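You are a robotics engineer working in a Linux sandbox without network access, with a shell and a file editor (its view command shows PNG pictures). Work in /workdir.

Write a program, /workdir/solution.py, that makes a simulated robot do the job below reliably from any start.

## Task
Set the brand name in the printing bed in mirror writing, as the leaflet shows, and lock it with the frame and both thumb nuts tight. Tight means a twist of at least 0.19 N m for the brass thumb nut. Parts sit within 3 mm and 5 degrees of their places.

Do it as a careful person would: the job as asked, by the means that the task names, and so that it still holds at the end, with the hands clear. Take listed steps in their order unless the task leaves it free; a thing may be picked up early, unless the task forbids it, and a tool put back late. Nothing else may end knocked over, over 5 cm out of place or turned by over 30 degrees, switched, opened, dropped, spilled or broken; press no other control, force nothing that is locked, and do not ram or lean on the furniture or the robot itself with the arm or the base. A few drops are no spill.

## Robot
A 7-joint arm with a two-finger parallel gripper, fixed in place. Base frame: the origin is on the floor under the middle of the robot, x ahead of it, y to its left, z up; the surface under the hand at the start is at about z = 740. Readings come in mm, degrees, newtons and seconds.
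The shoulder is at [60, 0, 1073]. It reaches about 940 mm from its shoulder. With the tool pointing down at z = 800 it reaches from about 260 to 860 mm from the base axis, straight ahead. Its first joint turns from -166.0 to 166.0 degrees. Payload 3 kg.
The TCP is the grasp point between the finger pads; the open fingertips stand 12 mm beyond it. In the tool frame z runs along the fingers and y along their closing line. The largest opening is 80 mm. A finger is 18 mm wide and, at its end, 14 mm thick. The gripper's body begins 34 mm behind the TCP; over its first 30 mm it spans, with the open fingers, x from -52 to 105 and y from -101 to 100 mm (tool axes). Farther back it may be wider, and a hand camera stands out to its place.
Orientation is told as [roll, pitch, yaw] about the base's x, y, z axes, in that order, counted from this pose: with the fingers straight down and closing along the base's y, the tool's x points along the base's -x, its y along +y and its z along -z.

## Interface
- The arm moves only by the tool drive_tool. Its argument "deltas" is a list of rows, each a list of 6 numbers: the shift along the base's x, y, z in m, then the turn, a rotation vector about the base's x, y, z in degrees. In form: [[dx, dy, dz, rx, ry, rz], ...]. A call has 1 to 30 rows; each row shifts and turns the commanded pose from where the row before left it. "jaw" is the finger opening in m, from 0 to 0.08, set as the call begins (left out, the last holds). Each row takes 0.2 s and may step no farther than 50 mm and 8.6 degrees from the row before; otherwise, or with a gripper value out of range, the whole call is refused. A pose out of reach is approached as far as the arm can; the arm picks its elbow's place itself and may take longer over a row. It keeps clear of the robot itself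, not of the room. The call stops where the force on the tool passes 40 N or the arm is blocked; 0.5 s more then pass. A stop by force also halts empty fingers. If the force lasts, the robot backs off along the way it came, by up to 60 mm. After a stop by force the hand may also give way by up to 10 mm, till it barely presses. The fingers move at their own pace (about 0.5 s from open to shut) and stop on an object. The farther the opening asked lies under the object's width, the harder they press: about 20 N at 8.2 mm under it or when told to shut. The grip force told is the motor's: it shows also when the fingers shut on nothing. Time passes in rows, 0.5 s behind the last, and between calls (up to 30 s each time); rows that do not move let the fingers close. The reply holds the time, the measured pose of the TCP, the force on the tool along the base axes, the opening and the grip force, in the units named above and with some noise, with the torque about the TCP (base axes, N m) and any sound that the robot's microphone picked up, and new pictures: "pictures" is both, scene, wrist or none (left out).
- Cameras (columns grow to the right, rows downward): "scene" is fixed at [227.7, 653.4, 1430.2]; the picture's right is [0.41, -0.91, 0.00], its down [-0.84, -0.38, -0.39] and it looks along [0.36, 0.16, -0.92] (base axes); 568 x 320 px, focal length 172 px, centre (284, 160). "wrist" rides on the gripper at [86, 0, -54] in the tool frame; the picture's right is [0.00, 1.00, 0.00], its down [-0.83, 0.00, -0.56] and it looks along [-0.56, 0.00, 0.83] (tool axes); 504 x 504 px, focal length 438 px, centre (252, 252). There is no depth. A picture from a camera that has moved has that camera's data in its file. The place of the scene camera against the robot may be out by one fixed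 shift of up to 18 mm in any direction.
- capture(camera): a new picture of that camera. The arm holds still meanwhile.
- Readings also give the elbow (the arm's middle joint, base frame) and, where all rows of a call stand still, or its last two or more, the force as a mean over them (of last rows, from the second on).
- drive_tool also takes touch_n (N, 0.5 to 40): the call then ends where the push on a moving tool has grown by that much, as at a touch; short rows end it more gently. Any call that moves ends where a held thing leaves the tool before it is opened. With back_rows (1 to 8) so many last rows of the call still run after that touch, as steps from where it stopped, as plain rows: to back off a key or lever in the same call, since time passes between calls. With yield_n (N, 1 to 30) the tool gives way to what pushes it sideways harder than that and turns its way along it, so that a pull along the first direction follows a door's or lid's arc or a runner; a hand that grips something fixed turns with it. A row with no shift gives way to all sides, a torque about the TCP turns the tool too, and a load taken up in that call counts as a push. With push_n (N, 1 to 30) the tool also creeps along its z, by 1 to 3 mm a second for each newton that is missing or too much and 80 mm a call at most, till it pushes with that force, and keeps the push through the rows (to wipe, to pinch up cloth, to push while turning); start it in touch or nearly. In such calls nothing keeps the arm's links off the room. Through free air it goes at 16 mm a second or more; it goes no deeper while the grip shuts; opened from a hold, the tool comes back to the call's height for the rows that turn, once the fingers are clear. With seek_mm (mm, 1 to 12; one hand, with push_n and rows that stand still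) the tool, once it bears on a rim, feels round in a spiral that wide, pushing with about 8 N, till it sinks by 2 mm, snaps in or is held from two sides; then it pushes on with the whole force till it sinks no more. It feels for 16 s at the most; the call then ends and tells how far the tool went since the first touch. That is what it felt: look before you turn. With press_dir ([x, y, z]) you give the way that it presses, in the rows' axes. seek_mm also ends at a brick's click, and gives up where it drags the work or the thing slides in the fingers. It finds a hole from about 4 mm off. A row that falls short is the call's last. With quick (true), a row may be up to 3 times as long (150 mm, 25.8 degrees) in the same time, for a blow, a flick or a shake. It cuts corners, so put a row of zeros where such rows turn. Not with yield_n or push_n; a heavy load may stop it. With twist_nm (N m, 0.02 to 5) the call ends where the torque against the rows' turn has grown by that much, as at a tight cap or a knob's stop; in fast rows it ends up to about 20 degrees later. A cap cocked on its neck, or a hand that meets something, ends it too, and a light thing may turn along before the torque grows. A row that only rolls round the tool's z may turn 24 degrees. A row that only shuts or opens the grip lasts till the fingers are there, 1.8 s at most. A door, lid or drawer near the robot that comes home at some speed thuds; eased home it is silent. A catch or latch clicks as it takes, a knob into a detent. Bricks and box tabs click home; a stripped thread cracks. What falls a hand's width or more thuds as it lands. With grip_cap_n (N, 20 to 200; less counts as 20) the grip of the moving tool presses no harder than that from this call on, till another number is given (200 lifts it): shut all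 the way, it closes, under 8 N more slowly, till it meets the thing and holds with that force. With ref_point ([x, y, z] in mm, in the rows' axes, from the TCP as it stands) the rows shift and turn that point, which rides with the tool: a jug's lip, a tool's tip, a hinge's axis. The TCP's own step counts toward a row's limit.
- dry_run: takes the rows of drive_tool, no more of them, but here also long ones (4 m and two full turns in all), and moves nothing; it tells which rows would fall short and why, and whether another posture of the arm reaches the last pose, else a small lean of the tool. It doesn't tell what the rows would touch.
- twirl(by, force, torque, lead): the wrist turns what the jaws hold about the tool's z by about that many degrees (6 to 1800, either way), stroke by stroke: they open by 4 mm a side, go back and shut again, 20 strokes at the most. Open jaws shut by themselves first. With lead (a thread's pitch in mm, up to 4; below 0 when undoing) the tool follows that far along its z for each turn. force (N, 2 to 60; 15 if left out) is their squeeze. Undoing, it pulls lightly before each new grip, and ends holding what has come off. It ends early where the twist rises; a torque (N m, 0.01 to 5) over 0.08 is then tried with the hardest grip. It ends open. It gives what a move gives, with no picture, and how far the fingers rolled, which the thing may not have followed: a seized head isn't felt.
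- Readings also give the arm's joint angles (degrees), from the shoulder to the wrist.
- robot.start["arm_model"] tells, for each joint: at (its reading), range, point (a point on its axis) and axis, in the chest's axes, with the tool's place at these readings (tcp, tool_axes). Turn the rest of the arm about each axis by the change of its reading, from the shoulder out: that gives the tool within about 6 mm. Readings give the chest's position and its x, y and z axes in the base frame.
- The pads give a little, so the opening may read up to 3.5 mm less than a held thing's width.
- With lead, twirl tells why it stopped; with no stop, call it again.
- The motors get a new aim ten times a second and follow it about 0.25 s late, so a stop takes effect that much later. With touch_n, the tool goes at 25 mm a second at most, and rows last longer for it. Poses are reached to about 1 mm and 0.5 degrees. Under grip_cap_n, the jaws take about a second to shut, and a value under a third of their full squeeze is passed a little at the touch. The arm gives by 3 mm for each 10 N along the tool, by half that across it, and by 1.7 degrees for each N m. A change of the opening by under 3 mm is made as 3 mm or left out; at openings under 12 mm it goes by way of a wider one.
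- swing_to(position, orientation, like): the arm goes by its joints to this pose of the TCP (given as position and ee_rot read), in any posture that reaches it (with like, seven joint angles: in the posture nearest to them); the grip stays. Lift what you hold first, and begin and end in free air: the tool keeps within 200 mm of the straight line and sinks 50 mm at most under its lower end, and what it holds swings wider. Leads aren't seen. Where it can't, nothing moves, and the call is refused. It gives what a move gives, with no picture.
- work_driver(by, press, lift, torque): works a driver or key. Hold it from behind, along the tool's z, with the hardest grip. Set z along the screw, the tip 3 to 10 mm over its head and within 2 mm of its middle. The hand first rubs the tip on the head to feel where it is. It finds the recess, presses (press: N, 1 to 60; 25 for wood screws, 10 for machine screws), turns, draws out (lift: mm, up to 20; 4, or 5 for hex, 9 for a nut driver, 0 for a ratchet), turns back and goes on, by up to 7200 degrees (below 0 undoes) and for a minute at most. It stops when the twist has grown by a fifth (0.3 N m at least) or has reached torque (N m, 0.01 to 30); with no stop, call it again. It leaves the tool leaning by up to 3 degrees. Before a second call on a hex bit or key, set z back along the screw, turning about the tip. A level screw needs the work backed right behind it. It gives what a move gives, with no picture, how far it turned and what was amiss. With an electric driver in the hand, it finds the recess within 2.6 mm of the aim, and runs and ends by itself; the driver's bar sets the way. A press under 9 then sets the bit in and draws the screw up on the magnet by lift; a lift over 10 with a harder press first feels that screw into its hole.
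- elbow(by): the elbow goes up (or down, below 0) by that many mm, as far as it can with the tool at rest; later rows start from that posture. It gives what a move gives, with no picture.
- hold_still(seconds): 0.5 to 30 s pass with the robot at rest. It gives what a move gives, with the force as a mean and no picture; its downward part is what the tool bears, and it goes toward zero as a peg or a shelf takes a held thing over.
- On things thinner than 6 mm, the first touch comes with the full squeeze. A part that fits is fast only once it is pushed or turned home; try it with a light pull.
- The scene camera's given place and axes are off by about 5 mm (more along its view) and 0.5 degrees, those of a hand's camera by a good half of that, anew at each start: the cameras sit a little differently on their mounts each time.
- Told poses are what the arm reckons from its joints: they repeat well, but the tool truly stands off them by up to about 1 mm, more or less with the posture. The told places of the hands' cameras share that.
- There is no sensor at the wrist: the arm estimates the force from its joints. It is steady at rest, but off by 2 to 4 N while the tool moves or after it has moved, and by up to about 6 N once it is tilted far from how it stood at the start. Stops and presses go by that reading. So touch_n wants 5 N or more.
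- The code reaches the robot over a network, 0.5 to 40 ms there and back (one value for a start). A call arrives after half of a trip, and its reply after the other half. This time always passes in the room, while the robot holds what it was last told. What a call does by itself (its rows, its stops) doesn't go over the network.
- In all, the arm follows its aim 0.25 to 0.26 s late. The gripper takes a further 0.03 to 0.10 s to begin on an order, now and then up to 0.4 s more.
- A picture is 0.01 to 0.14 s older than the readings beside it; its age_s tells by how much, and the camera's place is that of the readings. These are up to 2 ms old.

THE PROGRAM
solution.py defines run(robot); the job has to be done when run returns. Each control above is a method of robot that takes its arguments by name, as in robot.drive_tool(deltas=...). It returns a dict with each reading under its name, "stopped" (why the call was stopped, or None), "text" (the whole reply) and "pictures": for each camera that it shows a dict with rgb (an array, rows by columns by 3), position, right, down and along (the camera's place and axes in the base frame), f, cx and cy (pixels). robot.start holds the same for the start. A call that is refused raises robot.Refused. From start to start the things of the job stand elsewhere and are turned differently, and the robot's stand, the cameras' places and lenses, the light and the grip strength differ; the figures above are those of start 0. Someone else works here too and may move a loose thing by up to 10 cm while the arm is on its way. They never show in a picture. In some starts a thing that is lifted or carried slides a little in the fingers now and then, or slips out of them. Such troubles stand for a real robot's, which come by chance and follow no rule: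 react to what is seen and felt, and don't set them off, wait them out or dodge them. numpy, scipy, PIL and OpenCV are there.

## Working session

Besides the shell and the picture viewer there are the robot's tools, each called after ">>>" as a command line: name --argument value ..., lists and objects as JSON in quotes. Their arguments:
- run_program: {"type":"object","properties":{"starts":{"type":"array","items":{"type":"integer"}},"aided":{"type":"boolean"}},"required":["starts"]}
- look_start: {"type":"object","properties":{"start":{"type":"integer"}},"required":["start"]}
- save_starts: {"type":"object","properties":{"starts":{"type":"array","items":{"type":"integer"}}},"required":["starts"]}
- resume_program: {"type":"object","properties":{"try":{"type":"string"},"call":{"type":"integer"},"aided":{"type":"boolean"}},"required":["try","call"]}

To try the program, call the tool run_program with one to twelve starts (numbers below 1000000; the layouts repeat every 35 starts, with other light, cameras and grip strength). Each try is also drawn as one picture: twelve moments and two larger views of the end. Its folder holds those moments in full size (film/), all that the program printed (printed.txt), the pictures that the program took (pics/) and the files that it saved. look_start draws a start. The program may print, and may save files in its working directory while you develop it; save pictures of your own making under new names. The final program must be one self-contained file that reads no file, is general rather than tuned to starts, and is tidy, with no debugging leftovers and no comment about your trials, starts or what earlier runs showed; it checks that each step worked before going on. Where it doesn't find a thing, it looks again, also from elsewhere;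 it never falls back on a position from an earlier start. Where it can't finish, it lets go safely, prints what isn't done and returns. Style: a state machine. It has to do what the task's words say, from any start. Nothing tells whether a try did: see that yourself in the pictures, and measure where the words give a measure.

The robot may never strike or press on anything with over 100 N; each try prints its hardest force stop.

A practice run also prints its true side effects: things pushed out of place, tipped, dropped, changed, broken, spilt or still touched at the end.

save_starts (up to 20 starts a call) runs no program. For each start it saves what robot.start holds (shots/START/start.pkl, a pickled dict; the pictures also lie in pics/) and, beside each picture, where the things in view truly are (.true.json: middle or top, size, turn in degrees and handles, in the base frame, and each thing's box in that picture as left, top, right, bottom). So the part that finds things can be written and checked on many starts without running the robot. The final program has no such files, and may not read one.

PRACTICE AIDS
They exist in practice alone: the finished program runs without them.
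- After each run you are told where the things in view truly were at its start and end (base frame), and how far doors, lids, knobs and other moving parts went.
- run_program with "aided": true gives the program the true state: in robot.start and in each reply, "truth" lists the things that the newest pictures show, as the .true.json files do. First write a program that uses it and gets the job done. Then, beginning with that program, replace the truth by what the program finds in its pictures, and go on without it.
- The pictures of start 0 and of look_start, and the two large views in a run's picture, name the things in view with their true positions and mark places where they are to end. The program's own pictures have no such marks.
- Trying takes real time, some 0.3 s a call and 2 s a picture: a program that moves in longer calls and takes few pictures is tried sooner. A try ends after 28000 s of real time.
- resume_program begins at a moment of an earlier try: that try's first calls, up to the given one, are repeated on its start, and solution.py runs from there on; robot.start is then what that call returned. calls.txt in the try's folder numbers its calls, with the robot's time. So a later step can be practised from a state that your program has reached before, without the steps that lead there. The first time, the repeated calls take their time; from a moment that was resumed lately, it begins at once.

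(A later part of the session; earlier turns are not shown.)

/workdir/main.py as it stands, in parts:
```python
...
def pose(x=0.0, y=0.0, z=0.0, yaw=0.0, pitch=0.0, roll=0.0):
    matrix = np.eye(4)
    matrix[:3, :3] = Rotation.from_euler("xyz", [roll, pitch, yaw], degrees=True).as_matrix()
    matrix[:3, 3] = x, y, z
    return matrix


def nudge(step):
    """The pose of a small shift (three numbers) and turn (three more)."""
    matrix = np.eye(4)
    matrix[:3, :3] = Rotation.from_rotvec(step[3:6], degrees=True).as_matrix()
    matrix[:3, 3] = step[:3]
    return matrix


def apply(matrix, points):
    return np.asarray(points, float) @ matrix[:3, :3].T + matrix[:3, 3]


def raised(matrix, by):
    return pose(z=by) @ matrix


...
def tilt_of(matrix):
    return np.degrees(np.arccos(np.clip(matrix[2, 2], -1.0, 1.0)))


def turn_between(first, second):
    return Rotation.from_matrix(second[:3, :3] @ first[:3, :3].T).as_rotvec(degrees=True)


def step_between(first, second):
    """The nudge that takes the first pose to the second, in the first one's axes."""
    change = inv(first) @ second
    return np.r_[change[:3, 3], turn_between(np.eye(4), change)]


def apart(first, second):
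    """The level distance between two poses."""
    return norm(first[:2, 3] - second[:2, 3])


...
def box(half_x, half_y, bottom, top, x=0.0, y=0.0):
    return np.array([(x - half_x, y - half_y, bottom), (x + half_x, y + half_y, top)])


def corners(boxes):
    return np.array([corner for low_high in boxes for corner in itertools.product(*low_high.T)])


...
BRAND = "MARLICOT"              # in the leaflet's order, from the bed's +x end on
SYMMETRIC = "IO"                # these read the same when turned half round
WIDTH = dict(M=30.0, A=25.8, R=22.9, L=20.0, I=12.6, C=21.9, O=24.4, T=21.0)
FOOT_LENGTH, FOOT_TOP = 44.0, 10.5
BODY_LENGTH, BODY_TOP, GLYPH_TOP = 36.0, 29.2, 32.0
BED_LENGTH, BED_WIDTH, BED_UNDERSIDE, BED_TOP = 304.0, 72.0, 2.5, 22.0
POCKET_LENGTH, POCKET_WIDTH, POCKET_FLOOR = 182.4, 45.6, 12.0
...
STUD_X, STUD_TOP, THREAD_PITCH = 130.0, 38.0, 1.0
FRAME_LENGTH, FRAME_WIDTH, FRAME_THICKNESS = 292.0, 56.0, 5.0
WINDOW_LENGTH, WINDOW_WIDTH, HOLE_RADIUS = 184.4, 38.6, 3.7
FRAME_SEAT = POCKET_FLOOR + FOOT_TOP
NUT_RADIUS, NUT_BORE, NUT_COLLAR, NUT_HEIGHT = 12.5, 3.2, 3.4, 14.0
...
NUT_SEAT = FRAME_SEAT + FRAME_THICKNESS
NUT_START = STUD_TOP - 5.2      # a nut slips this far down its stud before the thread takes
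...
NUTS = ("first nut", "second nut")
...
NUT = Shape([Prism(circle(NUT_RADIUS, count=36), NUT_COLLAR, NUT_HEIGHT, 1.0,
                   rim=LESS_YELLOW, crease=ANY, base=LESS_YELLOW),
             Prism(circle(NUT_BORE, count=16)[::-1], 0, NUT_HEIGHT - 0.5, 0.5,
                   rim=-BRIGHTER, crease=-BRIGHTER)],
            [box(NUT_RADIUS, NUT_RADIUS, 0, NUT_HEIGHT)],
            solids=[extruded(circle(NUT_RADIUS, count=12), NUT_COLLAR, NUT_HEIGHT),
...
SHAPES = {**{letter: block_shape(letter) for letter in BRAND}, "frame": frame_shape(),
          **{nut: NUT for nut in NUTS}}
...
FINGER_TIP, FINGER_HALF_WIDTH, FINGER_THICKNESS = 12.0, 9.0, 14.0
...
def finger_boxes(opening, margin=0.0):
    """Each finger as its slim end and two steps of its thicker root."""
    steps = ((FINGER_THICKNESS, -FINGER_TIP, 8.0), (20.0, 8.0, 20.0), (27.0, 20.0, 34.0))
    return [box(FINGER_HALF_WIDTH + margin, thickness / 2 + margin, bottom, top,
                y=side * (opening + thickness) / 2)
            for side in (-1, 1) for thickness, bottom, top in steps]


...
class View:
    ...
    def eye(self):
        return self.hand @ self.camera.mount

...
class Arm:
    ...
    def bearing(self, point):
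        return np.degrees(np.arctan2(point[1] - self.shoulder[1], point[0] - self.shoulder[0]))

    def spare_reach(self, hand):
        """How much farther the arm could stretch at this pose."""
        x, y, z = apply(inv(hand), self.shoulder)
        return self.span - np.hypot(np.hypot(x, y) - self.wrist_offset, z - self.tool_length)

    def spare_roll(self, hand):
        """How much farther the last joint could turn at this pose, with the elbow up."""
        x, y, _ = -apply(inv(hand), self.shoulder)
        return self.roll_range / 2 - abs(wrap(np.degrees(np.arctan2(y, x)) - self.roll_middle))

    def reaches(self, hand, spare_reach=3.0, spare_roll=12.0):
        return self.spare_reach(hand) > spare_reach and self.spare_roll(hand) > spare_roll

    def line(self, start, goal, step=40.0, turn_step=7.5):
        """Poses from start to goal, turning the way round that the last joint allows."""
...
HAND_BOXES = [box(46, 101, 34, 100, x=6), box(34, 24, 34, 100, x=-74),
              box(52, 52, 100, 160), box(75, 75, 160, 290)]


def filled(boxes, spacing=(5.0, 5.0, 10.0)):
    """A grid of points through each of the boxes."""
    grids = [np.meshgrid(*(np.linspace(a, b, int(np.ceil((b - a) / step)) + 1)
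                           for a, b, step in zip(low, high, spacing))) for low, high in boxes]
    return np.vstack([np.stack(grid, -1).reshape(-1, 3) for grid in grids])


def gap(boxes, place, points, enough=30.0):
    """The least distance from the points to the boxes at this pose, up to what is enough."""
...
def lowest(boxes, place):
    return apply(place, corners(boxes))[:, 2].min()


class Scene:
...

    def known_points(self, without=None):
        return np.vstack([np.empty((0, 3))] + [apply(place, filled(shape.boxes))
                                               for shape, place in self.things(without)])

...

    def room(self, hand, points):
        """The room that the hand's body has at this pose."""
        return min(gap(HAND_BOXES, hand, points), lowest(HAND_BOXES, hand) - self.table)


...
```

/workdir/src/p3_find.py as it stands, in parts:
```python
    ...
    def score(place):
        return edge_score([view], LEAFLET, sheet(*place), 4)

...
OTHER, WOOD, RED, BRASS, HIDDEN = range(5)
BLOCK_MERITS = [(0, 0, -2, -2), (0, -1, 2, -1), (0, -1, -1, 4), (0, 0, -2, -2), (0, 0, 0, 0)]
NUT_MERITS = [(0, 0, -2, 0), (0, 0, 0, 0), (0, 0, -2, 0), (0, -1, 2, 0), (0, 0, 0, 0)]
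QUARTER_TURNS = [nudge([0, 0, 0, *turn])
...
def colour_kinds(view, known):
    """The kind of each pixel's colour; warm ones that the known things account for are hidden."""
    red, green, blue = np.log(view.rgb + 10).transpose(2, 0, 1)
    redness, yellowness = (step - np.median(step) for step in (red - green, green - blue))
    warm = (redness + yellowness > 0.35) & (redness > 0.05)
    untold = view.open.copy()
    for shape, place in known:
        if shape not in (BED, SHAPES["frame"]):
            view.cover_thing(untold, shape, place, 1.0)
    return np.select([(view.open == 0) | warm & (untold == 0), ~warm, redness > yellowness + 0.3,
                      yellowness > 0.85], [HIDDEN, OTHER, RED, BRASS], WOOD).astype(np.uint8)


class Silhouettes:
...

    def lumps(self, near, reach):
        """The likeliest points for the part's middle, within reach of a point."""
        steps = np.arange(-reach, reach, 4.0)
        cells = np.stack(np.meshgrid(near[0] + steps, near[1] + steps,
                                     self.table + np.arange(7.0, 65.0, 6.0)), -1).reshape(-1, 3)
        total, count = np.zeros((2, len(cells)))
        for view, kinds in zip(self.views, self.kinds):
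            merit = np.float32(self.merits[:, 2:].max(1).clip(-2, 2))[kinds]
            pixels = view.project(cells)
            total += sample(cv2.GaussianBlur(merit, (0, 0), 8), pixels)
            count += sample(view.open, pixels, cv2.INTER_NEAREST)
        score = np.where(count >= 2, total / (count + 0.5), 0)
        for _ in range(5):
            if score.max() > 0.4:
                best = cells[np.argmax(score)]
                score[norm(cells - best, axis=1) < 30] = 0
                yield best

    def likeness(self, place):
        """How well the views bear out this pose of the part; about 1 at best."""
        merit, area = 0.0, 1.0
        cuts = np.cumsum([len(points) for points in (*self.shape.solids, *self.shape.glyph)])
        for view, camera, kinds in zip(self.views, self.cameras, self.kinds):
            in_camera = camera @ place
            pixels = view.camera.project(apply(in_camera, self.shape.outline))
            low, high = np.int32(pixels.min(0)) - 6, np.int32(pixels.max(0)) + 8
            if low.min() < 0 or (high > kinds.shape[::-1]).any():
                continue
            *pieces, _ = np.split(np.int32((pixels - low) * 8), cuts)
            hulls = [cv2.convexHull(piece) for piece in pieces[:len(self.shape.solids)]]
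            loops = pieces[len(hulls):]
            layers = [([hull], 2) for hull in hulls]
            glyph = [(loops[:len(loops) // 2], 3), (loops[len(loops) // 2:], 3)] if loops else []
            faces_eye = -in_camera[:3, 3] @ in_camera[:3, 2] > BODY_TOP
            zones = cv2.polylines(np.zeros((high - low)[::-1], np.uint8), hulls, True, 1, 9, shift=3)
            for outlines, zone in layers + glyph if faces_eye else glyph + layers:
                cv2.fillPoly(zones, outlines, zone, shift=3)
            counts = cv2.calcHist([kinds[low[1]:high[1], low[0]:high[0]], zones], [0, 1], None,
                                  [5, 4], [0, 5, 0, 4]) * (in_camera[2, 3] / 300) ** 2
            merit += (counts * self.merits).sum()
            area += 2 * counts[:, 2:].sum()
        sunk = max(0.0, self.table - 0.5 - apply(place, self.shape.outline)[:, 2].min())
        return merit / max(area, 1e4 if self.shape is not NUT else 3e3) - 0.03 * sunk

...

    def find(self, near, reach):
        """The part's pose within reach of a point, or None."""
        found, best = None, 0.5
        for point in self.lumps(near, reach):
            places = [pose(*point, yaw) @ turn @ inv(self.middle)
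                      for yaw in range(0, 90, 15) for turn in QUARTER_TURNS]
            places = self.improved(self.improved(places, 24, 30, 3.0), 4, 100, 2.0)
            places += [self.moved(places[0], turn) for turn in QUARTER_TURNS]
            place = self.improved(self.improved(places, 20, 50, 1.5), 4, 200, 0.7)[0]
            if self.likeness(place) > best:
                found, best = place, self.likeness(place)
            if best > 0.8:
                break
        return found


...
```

```bash
cd /workdir && python3 - <<'EOF'
p='src/p3_find.py'; s=open(p).read()
s=s.replace('''BLOCK_MERITS = [(0, 0, -2, -2), (0, -1, 2, -1), (0, -1, -1, 4), (0, 0, -2, -2), (0, 0, 0, 0)]
NUT_MERITS = [(0, 0, -2, 0), (0, 0, 0, 0), (0, 0, -2, 0), (0, -1, 2, 0), (0, 0, 0, 0)]''','''BLOCK_MERITS = [(0, 0, -2, -2), (0, -1, 2, -2), (0, -1, -1, 4), (0, 0, 0, -2), (0, 0, 0, 0)]
NUT_MERITS = [(0, 0, -1, 0), (0, -1, 1, 0), (0, 0, -2, 0), (0, -2, 2, 0), (0, 0, 0, 0)]''')
s=s.replace("yellowness > 0.85]","yellowness > 0.65]")
s=s.replace('''    def lumps(self, near, reach):
        """The likeliest points for the part's middle, within reach of a point."""''','''    def lumps(self, near, reach, searched):
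        """The likeliest points for the part's middle near a point, but not near searched ones."""''')
s=s.replace("cv2.GaussianBlur(merit, (0, 0), 8)","cv2.GaussianBlur(merit, (0, 0), 5)")
s=s.replace('''        for _ in range(5):
            if score.max() > 0.4:
                best = cells[np.argmax(score)]
                score[norm(cells - best, axis=1) < 30] = 0''','''        for point in searched:
            score[norm(cells - point, axis=1) < 50] = 0
        for _ in range(6):
            if score.max() > 0.4:
                best = cells[np.argmax(score)]
                score[norm((cells - best) * (1, 1, 0.5), axis=1) < 25] = 0''')
s=s.replace("merit, area = 0.0, 1.0\n","merit, areas = 0.0, []\n")
s=s.replace("area += 2 * counts[:, 2:].sum()","areas.append(2 * counts[:, 2:].sum())")
s=s.replace("return merit / max(area, 1e4 if self.shape is not NUT else 3e3) - 0.03 * sunk","return merit / sum(areas) - 0.03 * sunk if len(areas) >= 2 else -1.0")
s=s.replace("def find(self, near, reach):","def find(self, near, reach, searched=()):")
s=s.replace("self.lumps(near, reach):","self.lumps(near, reach, searched):")
s=s.replace("if best > 0.8:","if best > 0.85:")
open(p,'w').write(s)

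p='src/p4_arm.py'; s=open(p).read()
s=s.replace('''    def spare_reach(self, hand):
        """How much farther the arm could stretch at this pose."""
        x, y, z = apply(inv(hand), self.shoulder)
        return self.span - np.hypot(np.hypot(x, y) - self.wrist_offset, z - self.tool_length)
''','''    def wrist(self, hand):
        """Where the wrist joint is at this pose, with the elbow up."""
        toward = apply(inv(hand), self.shoulder)[:2]
        return apply(hand, [*(self.wrist_offset * toward / norm(toward)), self.tool_length])

    def spare_reach(self, hand):
        """How much farther the arm could stretch at this pose."""
        return self.span - norm(self.wrist(hand) - self.shoulder)
''')
open(p,'w').write(s)

p='src/p5_scene.py'; s=open(p).read()
i=s.index('    def room(self, hand, points)')
s=s[:i]+'''    def seen_bare(self, points):
        """Whether the bare table has been seen at all of these points."""
        rows, columns = np.int32(np.round((points - self.cells[0, 0, 0])[:, :2] / 5.0)).T
        return (self.votes[0][rows, columns] < -50).all()


# ---------------------------------------------------------------------------------------------
# Planning grasps and ways
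# ---------------------------------------------------------------------------------------------

# The hand's pose in the part's frame, the width gripped, the opening to come with, how much deeper
# the fingers should get if they can, and whether the part can be set into the bed with this grasp.
Grasp = namedtuple("Grasp", "hand width opening sink sets")

JAW_PLAY = 12.0                 # how much wider than a part the fingers open
CARRY_HEIGHT = 52.0             # over the table: above any loose part and the letters in the bed
HOVER = 70.0
MOST_TILT = 55.0
PAD = filled([box(FINGER_HALF_WIDTH - 1, 0, 1 - FINGER_TIP, 7)], (2.0, 1.0, 2.0))

# For each part: the height in the bed's frame where it may first catch, the height where the
# hand can let go of it, and how far it is swayed in x, y and yaw to get it down.
ENTRIES = {**dict.fromkeys(BRAND, (BED_TOP, POCKET_FLOOR, (0.3, 1.2, 1.0))),
           "frame": (POCKET_FLOOR + GLYPH_TOP, FRAME_SEAT + 4, (1.0, 1.2, 0.6)),
           **dict.fromkeys(NUTS, (STUD_TOP + 1, NUT_START, (1.5, 1.5, 0.0)))}


def setting_grasps(name):
    """The grasps from straight above that can set a part into the bed, each with its cost."""
    def grasp(hand, width, sink=0):
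        return Grasp(hand, width, width + JAW_PLAY, sink, True)

    if name in BRAND:
        aside = max(0.0, FINGER_HALF_WIDTH + 2.5 - WIDTH[name] / 2)
        for flip, yaw in itertools.product((0, 180) if name in SYMMETRIC else (0,), (180, 0)):
            yield grasp(pose(yaw=flip) @ pose(-aside, 0, 27, yaw), BODY_LENGTH), 0 if yaw else 4
    elif name in NUTS:
        for yaw in range(0, 360, 20):
            yield grasp(pose(0, 0, FINGER_TIP + 2, yaw), 2 * NUT_RADIUS), 0
    else:
        for yaw, x in itertools.product((0, 180), (-16, -28, 0, 14)):
            yield grasp(pose(yaw=yaw) @ pose(x, 0, FINGER_TIP + 1), FRAME_WIDTH, 4), abs(x + 16) / 5


def pinches(faces, heights):
    """Hand poses all round the closing line, with the width met and the share of pad on it.

    Each pair of faces is told by its half breadth, bottom, top and width; the widest comes first.
    """
    for pitch, height, back in itertools.product(np.arange(0, 360, 7.5), heights, (3, 7, 12, 17)):
        hand = pose(z=height, pitch=pitch) @ pose(z=back)
        x, _, z = apply(hand, PAD).T
        for half, bottom, top, width in faces:
            inside = np.min([half - abs(x), z - bottom, top - z], 0)
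            if inside.max() > -2.5:
                if (inside > 0).mean() >= 0.2:
                    yield hand, width, (inside > 0).mean()
                break


def moving_grasps(name):
    """The grasps from any side that serve to move or to turn a part, each with its cost."""
    if name == "frame":
        plate = (FRAME_LENGTH - WINDOW_LENGTH) / 2
        for yaw, side, pitch in itertools.product((90, 270), (-1, 1), range(-40, 41, 10)):
            tips = pose(side * (FRAME_LENGTH - plate) / 2, 0, 1, yaw, pitch)
            hand = tips @ pose(z=FINGER_TIP + FINGER_HALF_WIDTH * abs(np.tan(np.radians(pitch))))
            yield Grasp(hand, plate, plate + JAW_PLAY, 7, False), 20 + abs(pitch) / 4
        return
    if name in NUTS:
        sides = [(range(0, 360, 15), [(6, NUT_COLLAR, NUT_HEIGHT, 2 * NUT_RADIUS)], (6, 9))]
    else:
        half = WIDTH[name] / 2
        sides = [((0, 180), [(half, 0, FOOT_TOP, FOOT_LENGTH), (half, 0, BODY_TOP, BODY_LENGTH)],
                  (6, 21, 25)), ((90, 270), [(BODY_LENGTH / 2, 0, BODY_TOP, 2 * half)], (10, 20))]
    for yaws, faces, heights in sides:
        for hand, width, share in pinches(faces, heights):
            # A block far away is taken askew if need be; it turns straight as the fingers shut.
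            askews = (0, -12, 12, -24, 24) if name in BRAND and 20 < tilt_of(hand) < 50 else (0,)
            for yaw, askew in itertools.product(yaws, askews):
                opening = width + JAW_PLAY + 0.75 * abs(askew)
                yield (Grasp(pose(yaw=yaw + askew) @ hand, width, opening, 0, False),
                       20 + 20 * max(0.0, 0.6 - share) + abs(askew) / 2)


def over_table(hand, opening, table):
    """Whether the fingers and the hand's body are clear of the table."""
    return (tilt_of(hand) <= MOST_TILT and lowest(finger_boxes(opening), hand) > table - 1.0
            and lowest(HAND_BOXES, hand) > table + 3.0)


def landing(name, held, opening):
    """The held part's pose on a table at height 0, as near to upright as the hand allows."""
    axis = np.cross(inv(held)[:3, 2], [0, 0, 1]) + [1e-6, 0, 0]
    for lean in np.arange(max(0.0, tilt_of(held) - MOST_TILT), 180.0, 2.0):
        place = nudge([0, 0, 0, *(lean * axis / norm(axis))])
        place[2, 3] = -apply(place, SHAPES[name].outline)[:, 2].min()
        if over_table(place @ inv(held), opening, 0.0):
            return place
    return np.eye(4)


def seats_of(name):
    """The poses in the bed's frame that a part may end in."""
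    if name in BRAND:
        index = BRAND.index(name)
        spare = POCKET_LENGTH - sum(WIDTH.values())
        x = (POCKET_LENGTH / 2 - sum(WIDTH[letter] for letter in BRAND[:index]) - WIDTH[name] / 2
             - spare * (0.2 + 0.075 * index))
        return [pose(x, 0, POCKET_FLOOR, yaw) for yaw in ((0, 180) if name in SYMMETRIC else (0,))]
    if name in NUTS:
        x = STUD_X if name == NUTS[0] else -STUD_X
        return [pose(x, 0, NUT_SEAT, yaw) for yaw in range(0, 360, 20)]
    return [pose(0, 0, FRAME_SEAT, yaw) for yaw in (0, 180)]


class Planner:
    def __init__(self, arm, scene):
        self.arm, self.scene = arm, scene
        self.failed = []            # poses that the hand didn't get to

    def room(self, hand, points):
        """The room that the hand's body and the wrist have at this pose."""
        wrist = self.arm.wrist(hand)
        return min(gap(HAND_BOXES, hand, points), wrist[2] - self.scene.table - WRIST_RADIUS,
                   norm(points - wrist, axis=1).min(initial=1000) - WRIST_RADIUS)

    def feasible(self, hand, spare_reach=3.0):
        """Whether the arm gets there; leaning sideways, the last joint needs more to spare."""
        sideways = abs(hand[:3, 2] @ pose(yaw=self.arm.bearing(hand[:3, 3]))[:3, 1])
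        return (self.arm.reaches(hand, spare_reach, 12 + 100 * max(0.0, sideways - 0.3))
                and not any(norm(step_between(hand, other)) < 12 for other in self.failed))

    def seat_for(self, name, held):
        """The seat that the part can be set into, held like this, or None; best mid-range."""
        if name in NUTS and (norm(held[:2, 3]) > 2.0 or tilt_of(held) > 3.0):
            return None
        seats = [seat for seat in seats_of(name)
                 if self.arm.reaches(self.scene.bed @ seat @ inv(held), spare_roll=20)]
        return max(seats, default=None,
                   key=lambda seat: self.arm.spare_roll(self.scene.bed @ seat @ inv(held)))

    def best_grasp(self, name, place, grasps):
        """The best of these grasps for the part at this pose, and its cost; or None."""
        scene, options = self.scene, []
        for grasp, cost in grasps:
            hand = place @ grasp.hand
            if (over_table(hand, grasp.opening, scene.table) and abs(hand[2, 1]) < 0.5
                    and self.feasible(hand)
                    and (not grasp.sets or self.seat_for(name, inv(grasp.hand)) is not None)):
                cost += tilt_of(hand) / 4 + max(0.0, 15 - self.arm.spare_reach(hand))
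                cost += norm(turn_between(self.arm.aim, hand)) / 100
                options.append((cost, len(options), grasp))
        best, least, known = None, 250.0, scene.known_points(without=name)
        for cost, _, grasp in sorted(options):
            if cost < least and not grasp.sets:
                cost += max(0.0, tilt_of(landing(name, inv(grasp.hand), grasp.opening)) - 6)
            hands = [place @ grasp.hand @ pose(z=back) for back in (0, HOVER / 2)]
            for points, weight in ((known, 1.0), (scene.clutter, 0.4)):
                if cost < least:
                    body = min(self.room(hand, points) for hand in hands)
                    fingers = min(gap(finger_boxes(grasp.opening), hand, points) for hand in hands)
                    cost += weight * (300 * max(0.0, 1 - body / 10) ** 2
                                      + 60 * max(0.0, 1 - fingers / 4) ** 2)
            if cost < least:
                best, least = grasp, cost
        return best, least

    def free_place(self, name, held, opening):
        """A pose on the bare table for the held part, where it can be taken afresh; or None."""
        scene, shape = self.scene, SHAPES[name]
        points = np.vstack([scene.known_points(without=name), scene.clutter])
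        area = cv2.convexHull(scene.area.astype(np.float32))
        lean, now = landing(name, held, opening), self.arm.aim @ held
        spots = [scene.bed @ pose(x, y, 0, yaw) for x in range(-400, 401, 20)
                 for y in range(-240, 241, 20) for yaw in range(0, 360, 20)]
        spots.sort(key=lambda spot: apart(spot, now) + 0.5 * norm(turn_between(now, spot @ lean)))
        low, high = apply(lean, shape.outline).min(0), apply(lean, shape.outline).max(0)
        for margin in (25.0, 12.0, 4.0):
            ground = filled([[(*low[:2] - margin, 0), (*high[:2] + margin, 0)]])
            middle = np.clip(corners([np.array([low, high])]), -50, 50)
            for spot in spots:
                hand = spot @ lean @ inv(held)
                if (scene.seen_bare(apply(spot, ground))
                        and all(cv2.pointPolygonTest(area, point, False) >= 0
                                for point in apply(spot, middle)[:, :2])
                        and self.feasible(hand, 10) and self.arm.reaches(raised(spot, 25), 30, -90)
                        and gap(shape.boxes, spot @ lean, points) > margin
                        and all(self.room(hand @ pose(z=back), points) > 10 for back in (0, HOVER))
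                        and gap(finger_boxes(opening), hand, points) > 8
                        and self.best_grasp(name, spot, setting_grasps(name))[1] < 10):
                    return spot @ lean
        return None

    def way(self, goal, opening, load):
        """Poses up, across at the least clear height, and down; load is (shape, pose in hand)."""
        arm, scene = self.arm, self.scene
        points = np.vstack([scene.known_points(), scene.clutter])
        fingers = finger_boxes(opening)

        def clear(hand):
            bulks = [(fingers, hand)] + [(shape.boxes, hand @ held) for shape, held in load]
            return (arm.spare_reach(hand) > 2 and lowest(HAND_BOXES, hand) > scene.table + 40
                    and self.room(hand, points) > 12
                    and all(lowest(*bulk) > scene.table + CARRY_HEIGHT - 3
                            and gap(*bulk, points) > 5 for bulk in bulks))

        def drawn_in(hand, by):
            return nudge([*(-by * pose(yaw=arm.bearing(hand[:3, 3]))[:3, 0]), 0, 0, 0]) @ hand

        for lift, inward in sorted(itertools.product(range(0, 300, 15), (0, 60, 130)),
                                   key=lambda each: each[0] + each[1] / 2):
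            height = min(arm.aim[2, 3], goal[2, 3]) + lift
            first, last = (raised(end, max(0.0, height - end[2, 3])) for end in (arm.aim, goal))
            stops = [first, drawn_in(first, inward), drawn_in(last, inward), last]
            across = [hand for leg in zip(stops, stops[1:]) for hand in arm.line(*leg, 20, 7.5)]
            if all(clear(hand) for hand in across):
                stops = [arm.aim, *stops, goal]
                return [hand for leg in zip(stops, stops[1:])
                        for hand in arm.line(*leg, 25.0 if load else 40.0)]
        return None


'''
s=s.replace('''              box(52, 52, 100, 160), box(75, 75, 160, 290)]
''','''              box(52, 52, 100, 160), box(75, 75, 160, 290)]
WRIST_RADIUS = 65.0
''')
s=s.replace('''    def known_points(self''','''    def stands(self, place):
        """Whether a part at this pose stands upright on the table."""
        return tilt_of(place) < 8.0 and abs(place[2, 3] - self.table) < 2.5

    def known_points(self''')
open(p,'w').write(s)
EOF
./build.sh clean; cat > t_right.py <<'EOF'
from main import *
import time
for name in ('M','L','I','first nut'):
    t=time.time(); G=list(moving_grasps(name)); print(name,len(G),'%.1fs'%(time.time()-t))
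    for label,R in (('up',pose()),('side',pose(pitch=90)),('end',pose(roll=102 if name in BRAND else 90)),('down',pose(roll=180))):
        P=raised(R,-apply(R,SHAPES[name].outline)[:,2].min()); out=[]
        for g,c in G:
            h=P@g.hand
            if over_table(h,g.opening,0) and abs(h[2,1])<.1 and c<30:
                L=landing(name,inv(g.hand),g.opening); out.append((round(c+tilt_of(h)/4+max(0,tilt_of(L)-6),1),round(tilt_of(L)),round(tilt_of(h)),'cam down' if h[2,0]>0 else 'cam up',round(tilt_of(L@g.hand)),g.width,round(c,1),round(h[2,3],1)))
        print('  ',label,len(out),sorted(out)[0],min([o for o in out if o[3]=='cam up']),min([o for o in out if o[3]!='cam up']))
EOF
python3 t_right.py
```

```text
M 2582 0.1s
   up 512 (np.float64(20.0), 0, 0, 'cam up', 0, 30.0, 20.0, np.float64(13.0)) (np.float64(20.0), 0, 0, 'cam up', 0, 30.0, 20.0, np.float64(13.0)) (np.float64(21.9), 0, 8, 'cam down', 8, 30.0, 20.0, np.float64(13.0))
   side 166 (np.float64(33.4), 7, 30, 'cam down', 53, 36.0, np.float64(24.9), np.float64(29.7)) (np.float64(38.1), 12, 45, 'cam up', 33, 36.0, np.float64(20.9), np.float64(23.5)) (np.float64(33.4), 7, 30, 'cam down', 53, 36.0, np.float64(24.9), np.float64(29.7))
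   end 178 (np.float64(42.7), 22, 27, 'cam down', 53, 30.0, 20.0, np.float64(22.2)) (np.float64(46.4), 20, 49, 'cam up', 33, 30.0, 20.0, np.float64(27.3)) (np.float64(42.7), 22, 27, 'cam down', 53, 30.0, 20.0, np.float64(22.2))
   down 330 (np.float64(116.9), 95, 30, 'cam down', 55, 30.0, np.float64(20.4), np.float64(32.4)) (np.float64(123.6), 97, 52, 'cam up', 31, 30.0, 20.0, np.float64(29.3)) (np.float64(116.9), 95, 30, 'cam down', 55, 30.0, np.float64(20.4), np.float64(32.4))
L 2422 0.1s
   up 498 (np.float64(20.0), 0, 0, 'cam up', 0, 20.0, 20.0, np.float64(13.0)) (np.float64(20.0), 0, 0, 'cam up', 0, 20.0, 20.0, np.float64(13.0)) (np.float64(21.9), 0, 8, 'cam down', 8, 20.0, 20.0, np.float64(13.0))
   side 101 (np.float64(36.1), 15, 23, 'cam down', 53, 36.0, np.float64(22.0), np.float64(16.5)) (np.float64(42.8), 14, 45, 'cam up', 31, 36.0, np.float64(23.6), np.float64(18.5)) (np.float64(36.1), 15, 23, 'cam down', 53, 36.0, np.float64(22.0), np.float64(16.5))
   end 178 (np.float64(42.7), 22, 27, 'cam down', 53, 20.0, 20.0, np.float64(22.2)) (np.float64(46.4), 20, 49, 'cam up', 33, 20.0, 20.0, np.float64(27.3)) (np.float64(42.7), 22, 27, 'cam down', 53, 20.0, 20.0, np.float64(22.2))
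   down 320 (np.float64(116.9), 95, 30, 'cam down', 55, 20.0, np.float64(20.4), np.float64(32.4)) (np.float64(123.6), 97, 52, 'cam up', 31, 20.0, 20.0, np.float64(29.3)) (np.float64(116.9), 95, 30, 'cam down', 55, 20.0, np.float64(20.4), np.float64(32.4))
I 2146 0.1s
   up 406 (np.float64(20.0), 0, 0, 'cam up', 0, 12.6, 20.0, np.float64(13.0)) (np.float64(20.0), 0, 0, 'cam up', 0, 12.6, 20.0, np.float64(13.0)) (np.float64(21.9), 0, 8, 'cam down', 8, 12.6, 20.0, np.float64(13.0))
   side 46 (np.float64(40.6), 15, 23, 'cam down', 53, 36.0, np.float64(26.4), np.float64(17.4)) (np.float64(51.6), 22, 37, 'cam up', 31, 36.0, np.float64(26.2), np.float64(15.8)) (np.float64(40.6), 15, 23, 'cam down', 53, 36.0, np.float64(26.4), np.float64(17.4))
   end 178 (np.float64(42.7), 22, 27, 'cam down', 53, 12.6, 20.0, np.float64(22.2)) (np.float64(46.4), 20, 49, 'cam up', 33, 12.6, 20.0, np.float64(27.3)) (np.float64(42.7), 22, 27, 'cam down', 53, 12.6, 20.0, np.float64(22.2))
   down 294 (np.float64(116.9), 95, 30, 'cam down', 55, 12.6, np.float64(20.4), np.float64(32.4)) (np.float64(123.6), 97, 52, 'cam up', 31, 12.6, 20.0, np.float64(29.3)) (np.float64(116.9), 95, 30, 'cam down', 55, 12.6, np.float64(20.4), np.float64(32.4))
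first nut 5160 0.1s
   up 528 (np.float64(26.4), 0, 0, 'cam up', 0, 25.0, np.float64(26.4), np.float64(12.0)) (np.float64(26.4), 0, 0, 'cam up', 0, 25.0, np.float64(26.4), np.float64(12.0)) (np.float64(26.5), 0, 7, 'cam down', 7, 25.0, np.float64(24.7), np.float64(12.9))
   side 83 (np.float64(47.2), 23, 23, 'cam down', 45, 25.0, np.float64(25.1), np.float64(19.0)) (np.float64(52.1), 20, 45, 'cam up', 25, 25.0, np.float64(26.9), np.float64(21.0)) (np.float64(47.2), 23, 23, 'cam down', 45, 25.0, np.float64(25.1), np.float64(19.0))
   end 83 (np.float64(47.2), 23, 23, 'cam down', 45, 25.0, np.float64(25.1), np.float64(19.0)) (np.float64(52.1), 20, 45, 'cam up', 25, 25.0, np.float64(26.9), np.float64(21.0)) (np.float64(47.2), 23, 23, 'cam down', 45, 25.0, np.float64(25.1), np.float64(19.0))
   down 241 (np.float64(136.8), 110, 22, 'cam down', 47, 25.0, np.float64(26.7), np.float64(14.5)) (np.float64(152.5), 123, 30, 'cam up', 27, 25.0, np.float64(28.0), np.float64(15.4)) (np.float64(136.8), 110, 22, 'cam down', 47, 25.0, np.float64(26.7), np.float64(14.5))
```

```bash
cd /workdir; ls; wc -l src/*.py dbg/*.py
```

```text
__pycache__
base.py
blocks11.pkl
build.sh
cal11.pkl
data.py
dbg
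lg.py
main.py
meas.py
meas2.py
meas3.py
meas4.py
meas5.py
ov.py
pics
pv.py
resume.py
runs
sh.py
sheet.py
shots
solution.py
src
src_v1
src_v2
start0
t_bed.py
t_det.py
t_map.py
t_nut.py
t_plan.py
t_plan2.py
t_right.py
t_sil.py
t_sil2.py
tab.py
tab2.py
v
   292 src/p1_shapes.py
   209 src/p2_vision.py
   264 src/p3_find.py
   141 src/p4_arm.py
   302 src/p5_scene.py
   427 src/p6_job.py
    10 dbg/_resume.py
    32 dbg/collect.py
    83 dbg/log.py
    20 dbg/servo.py
  1780 total
```

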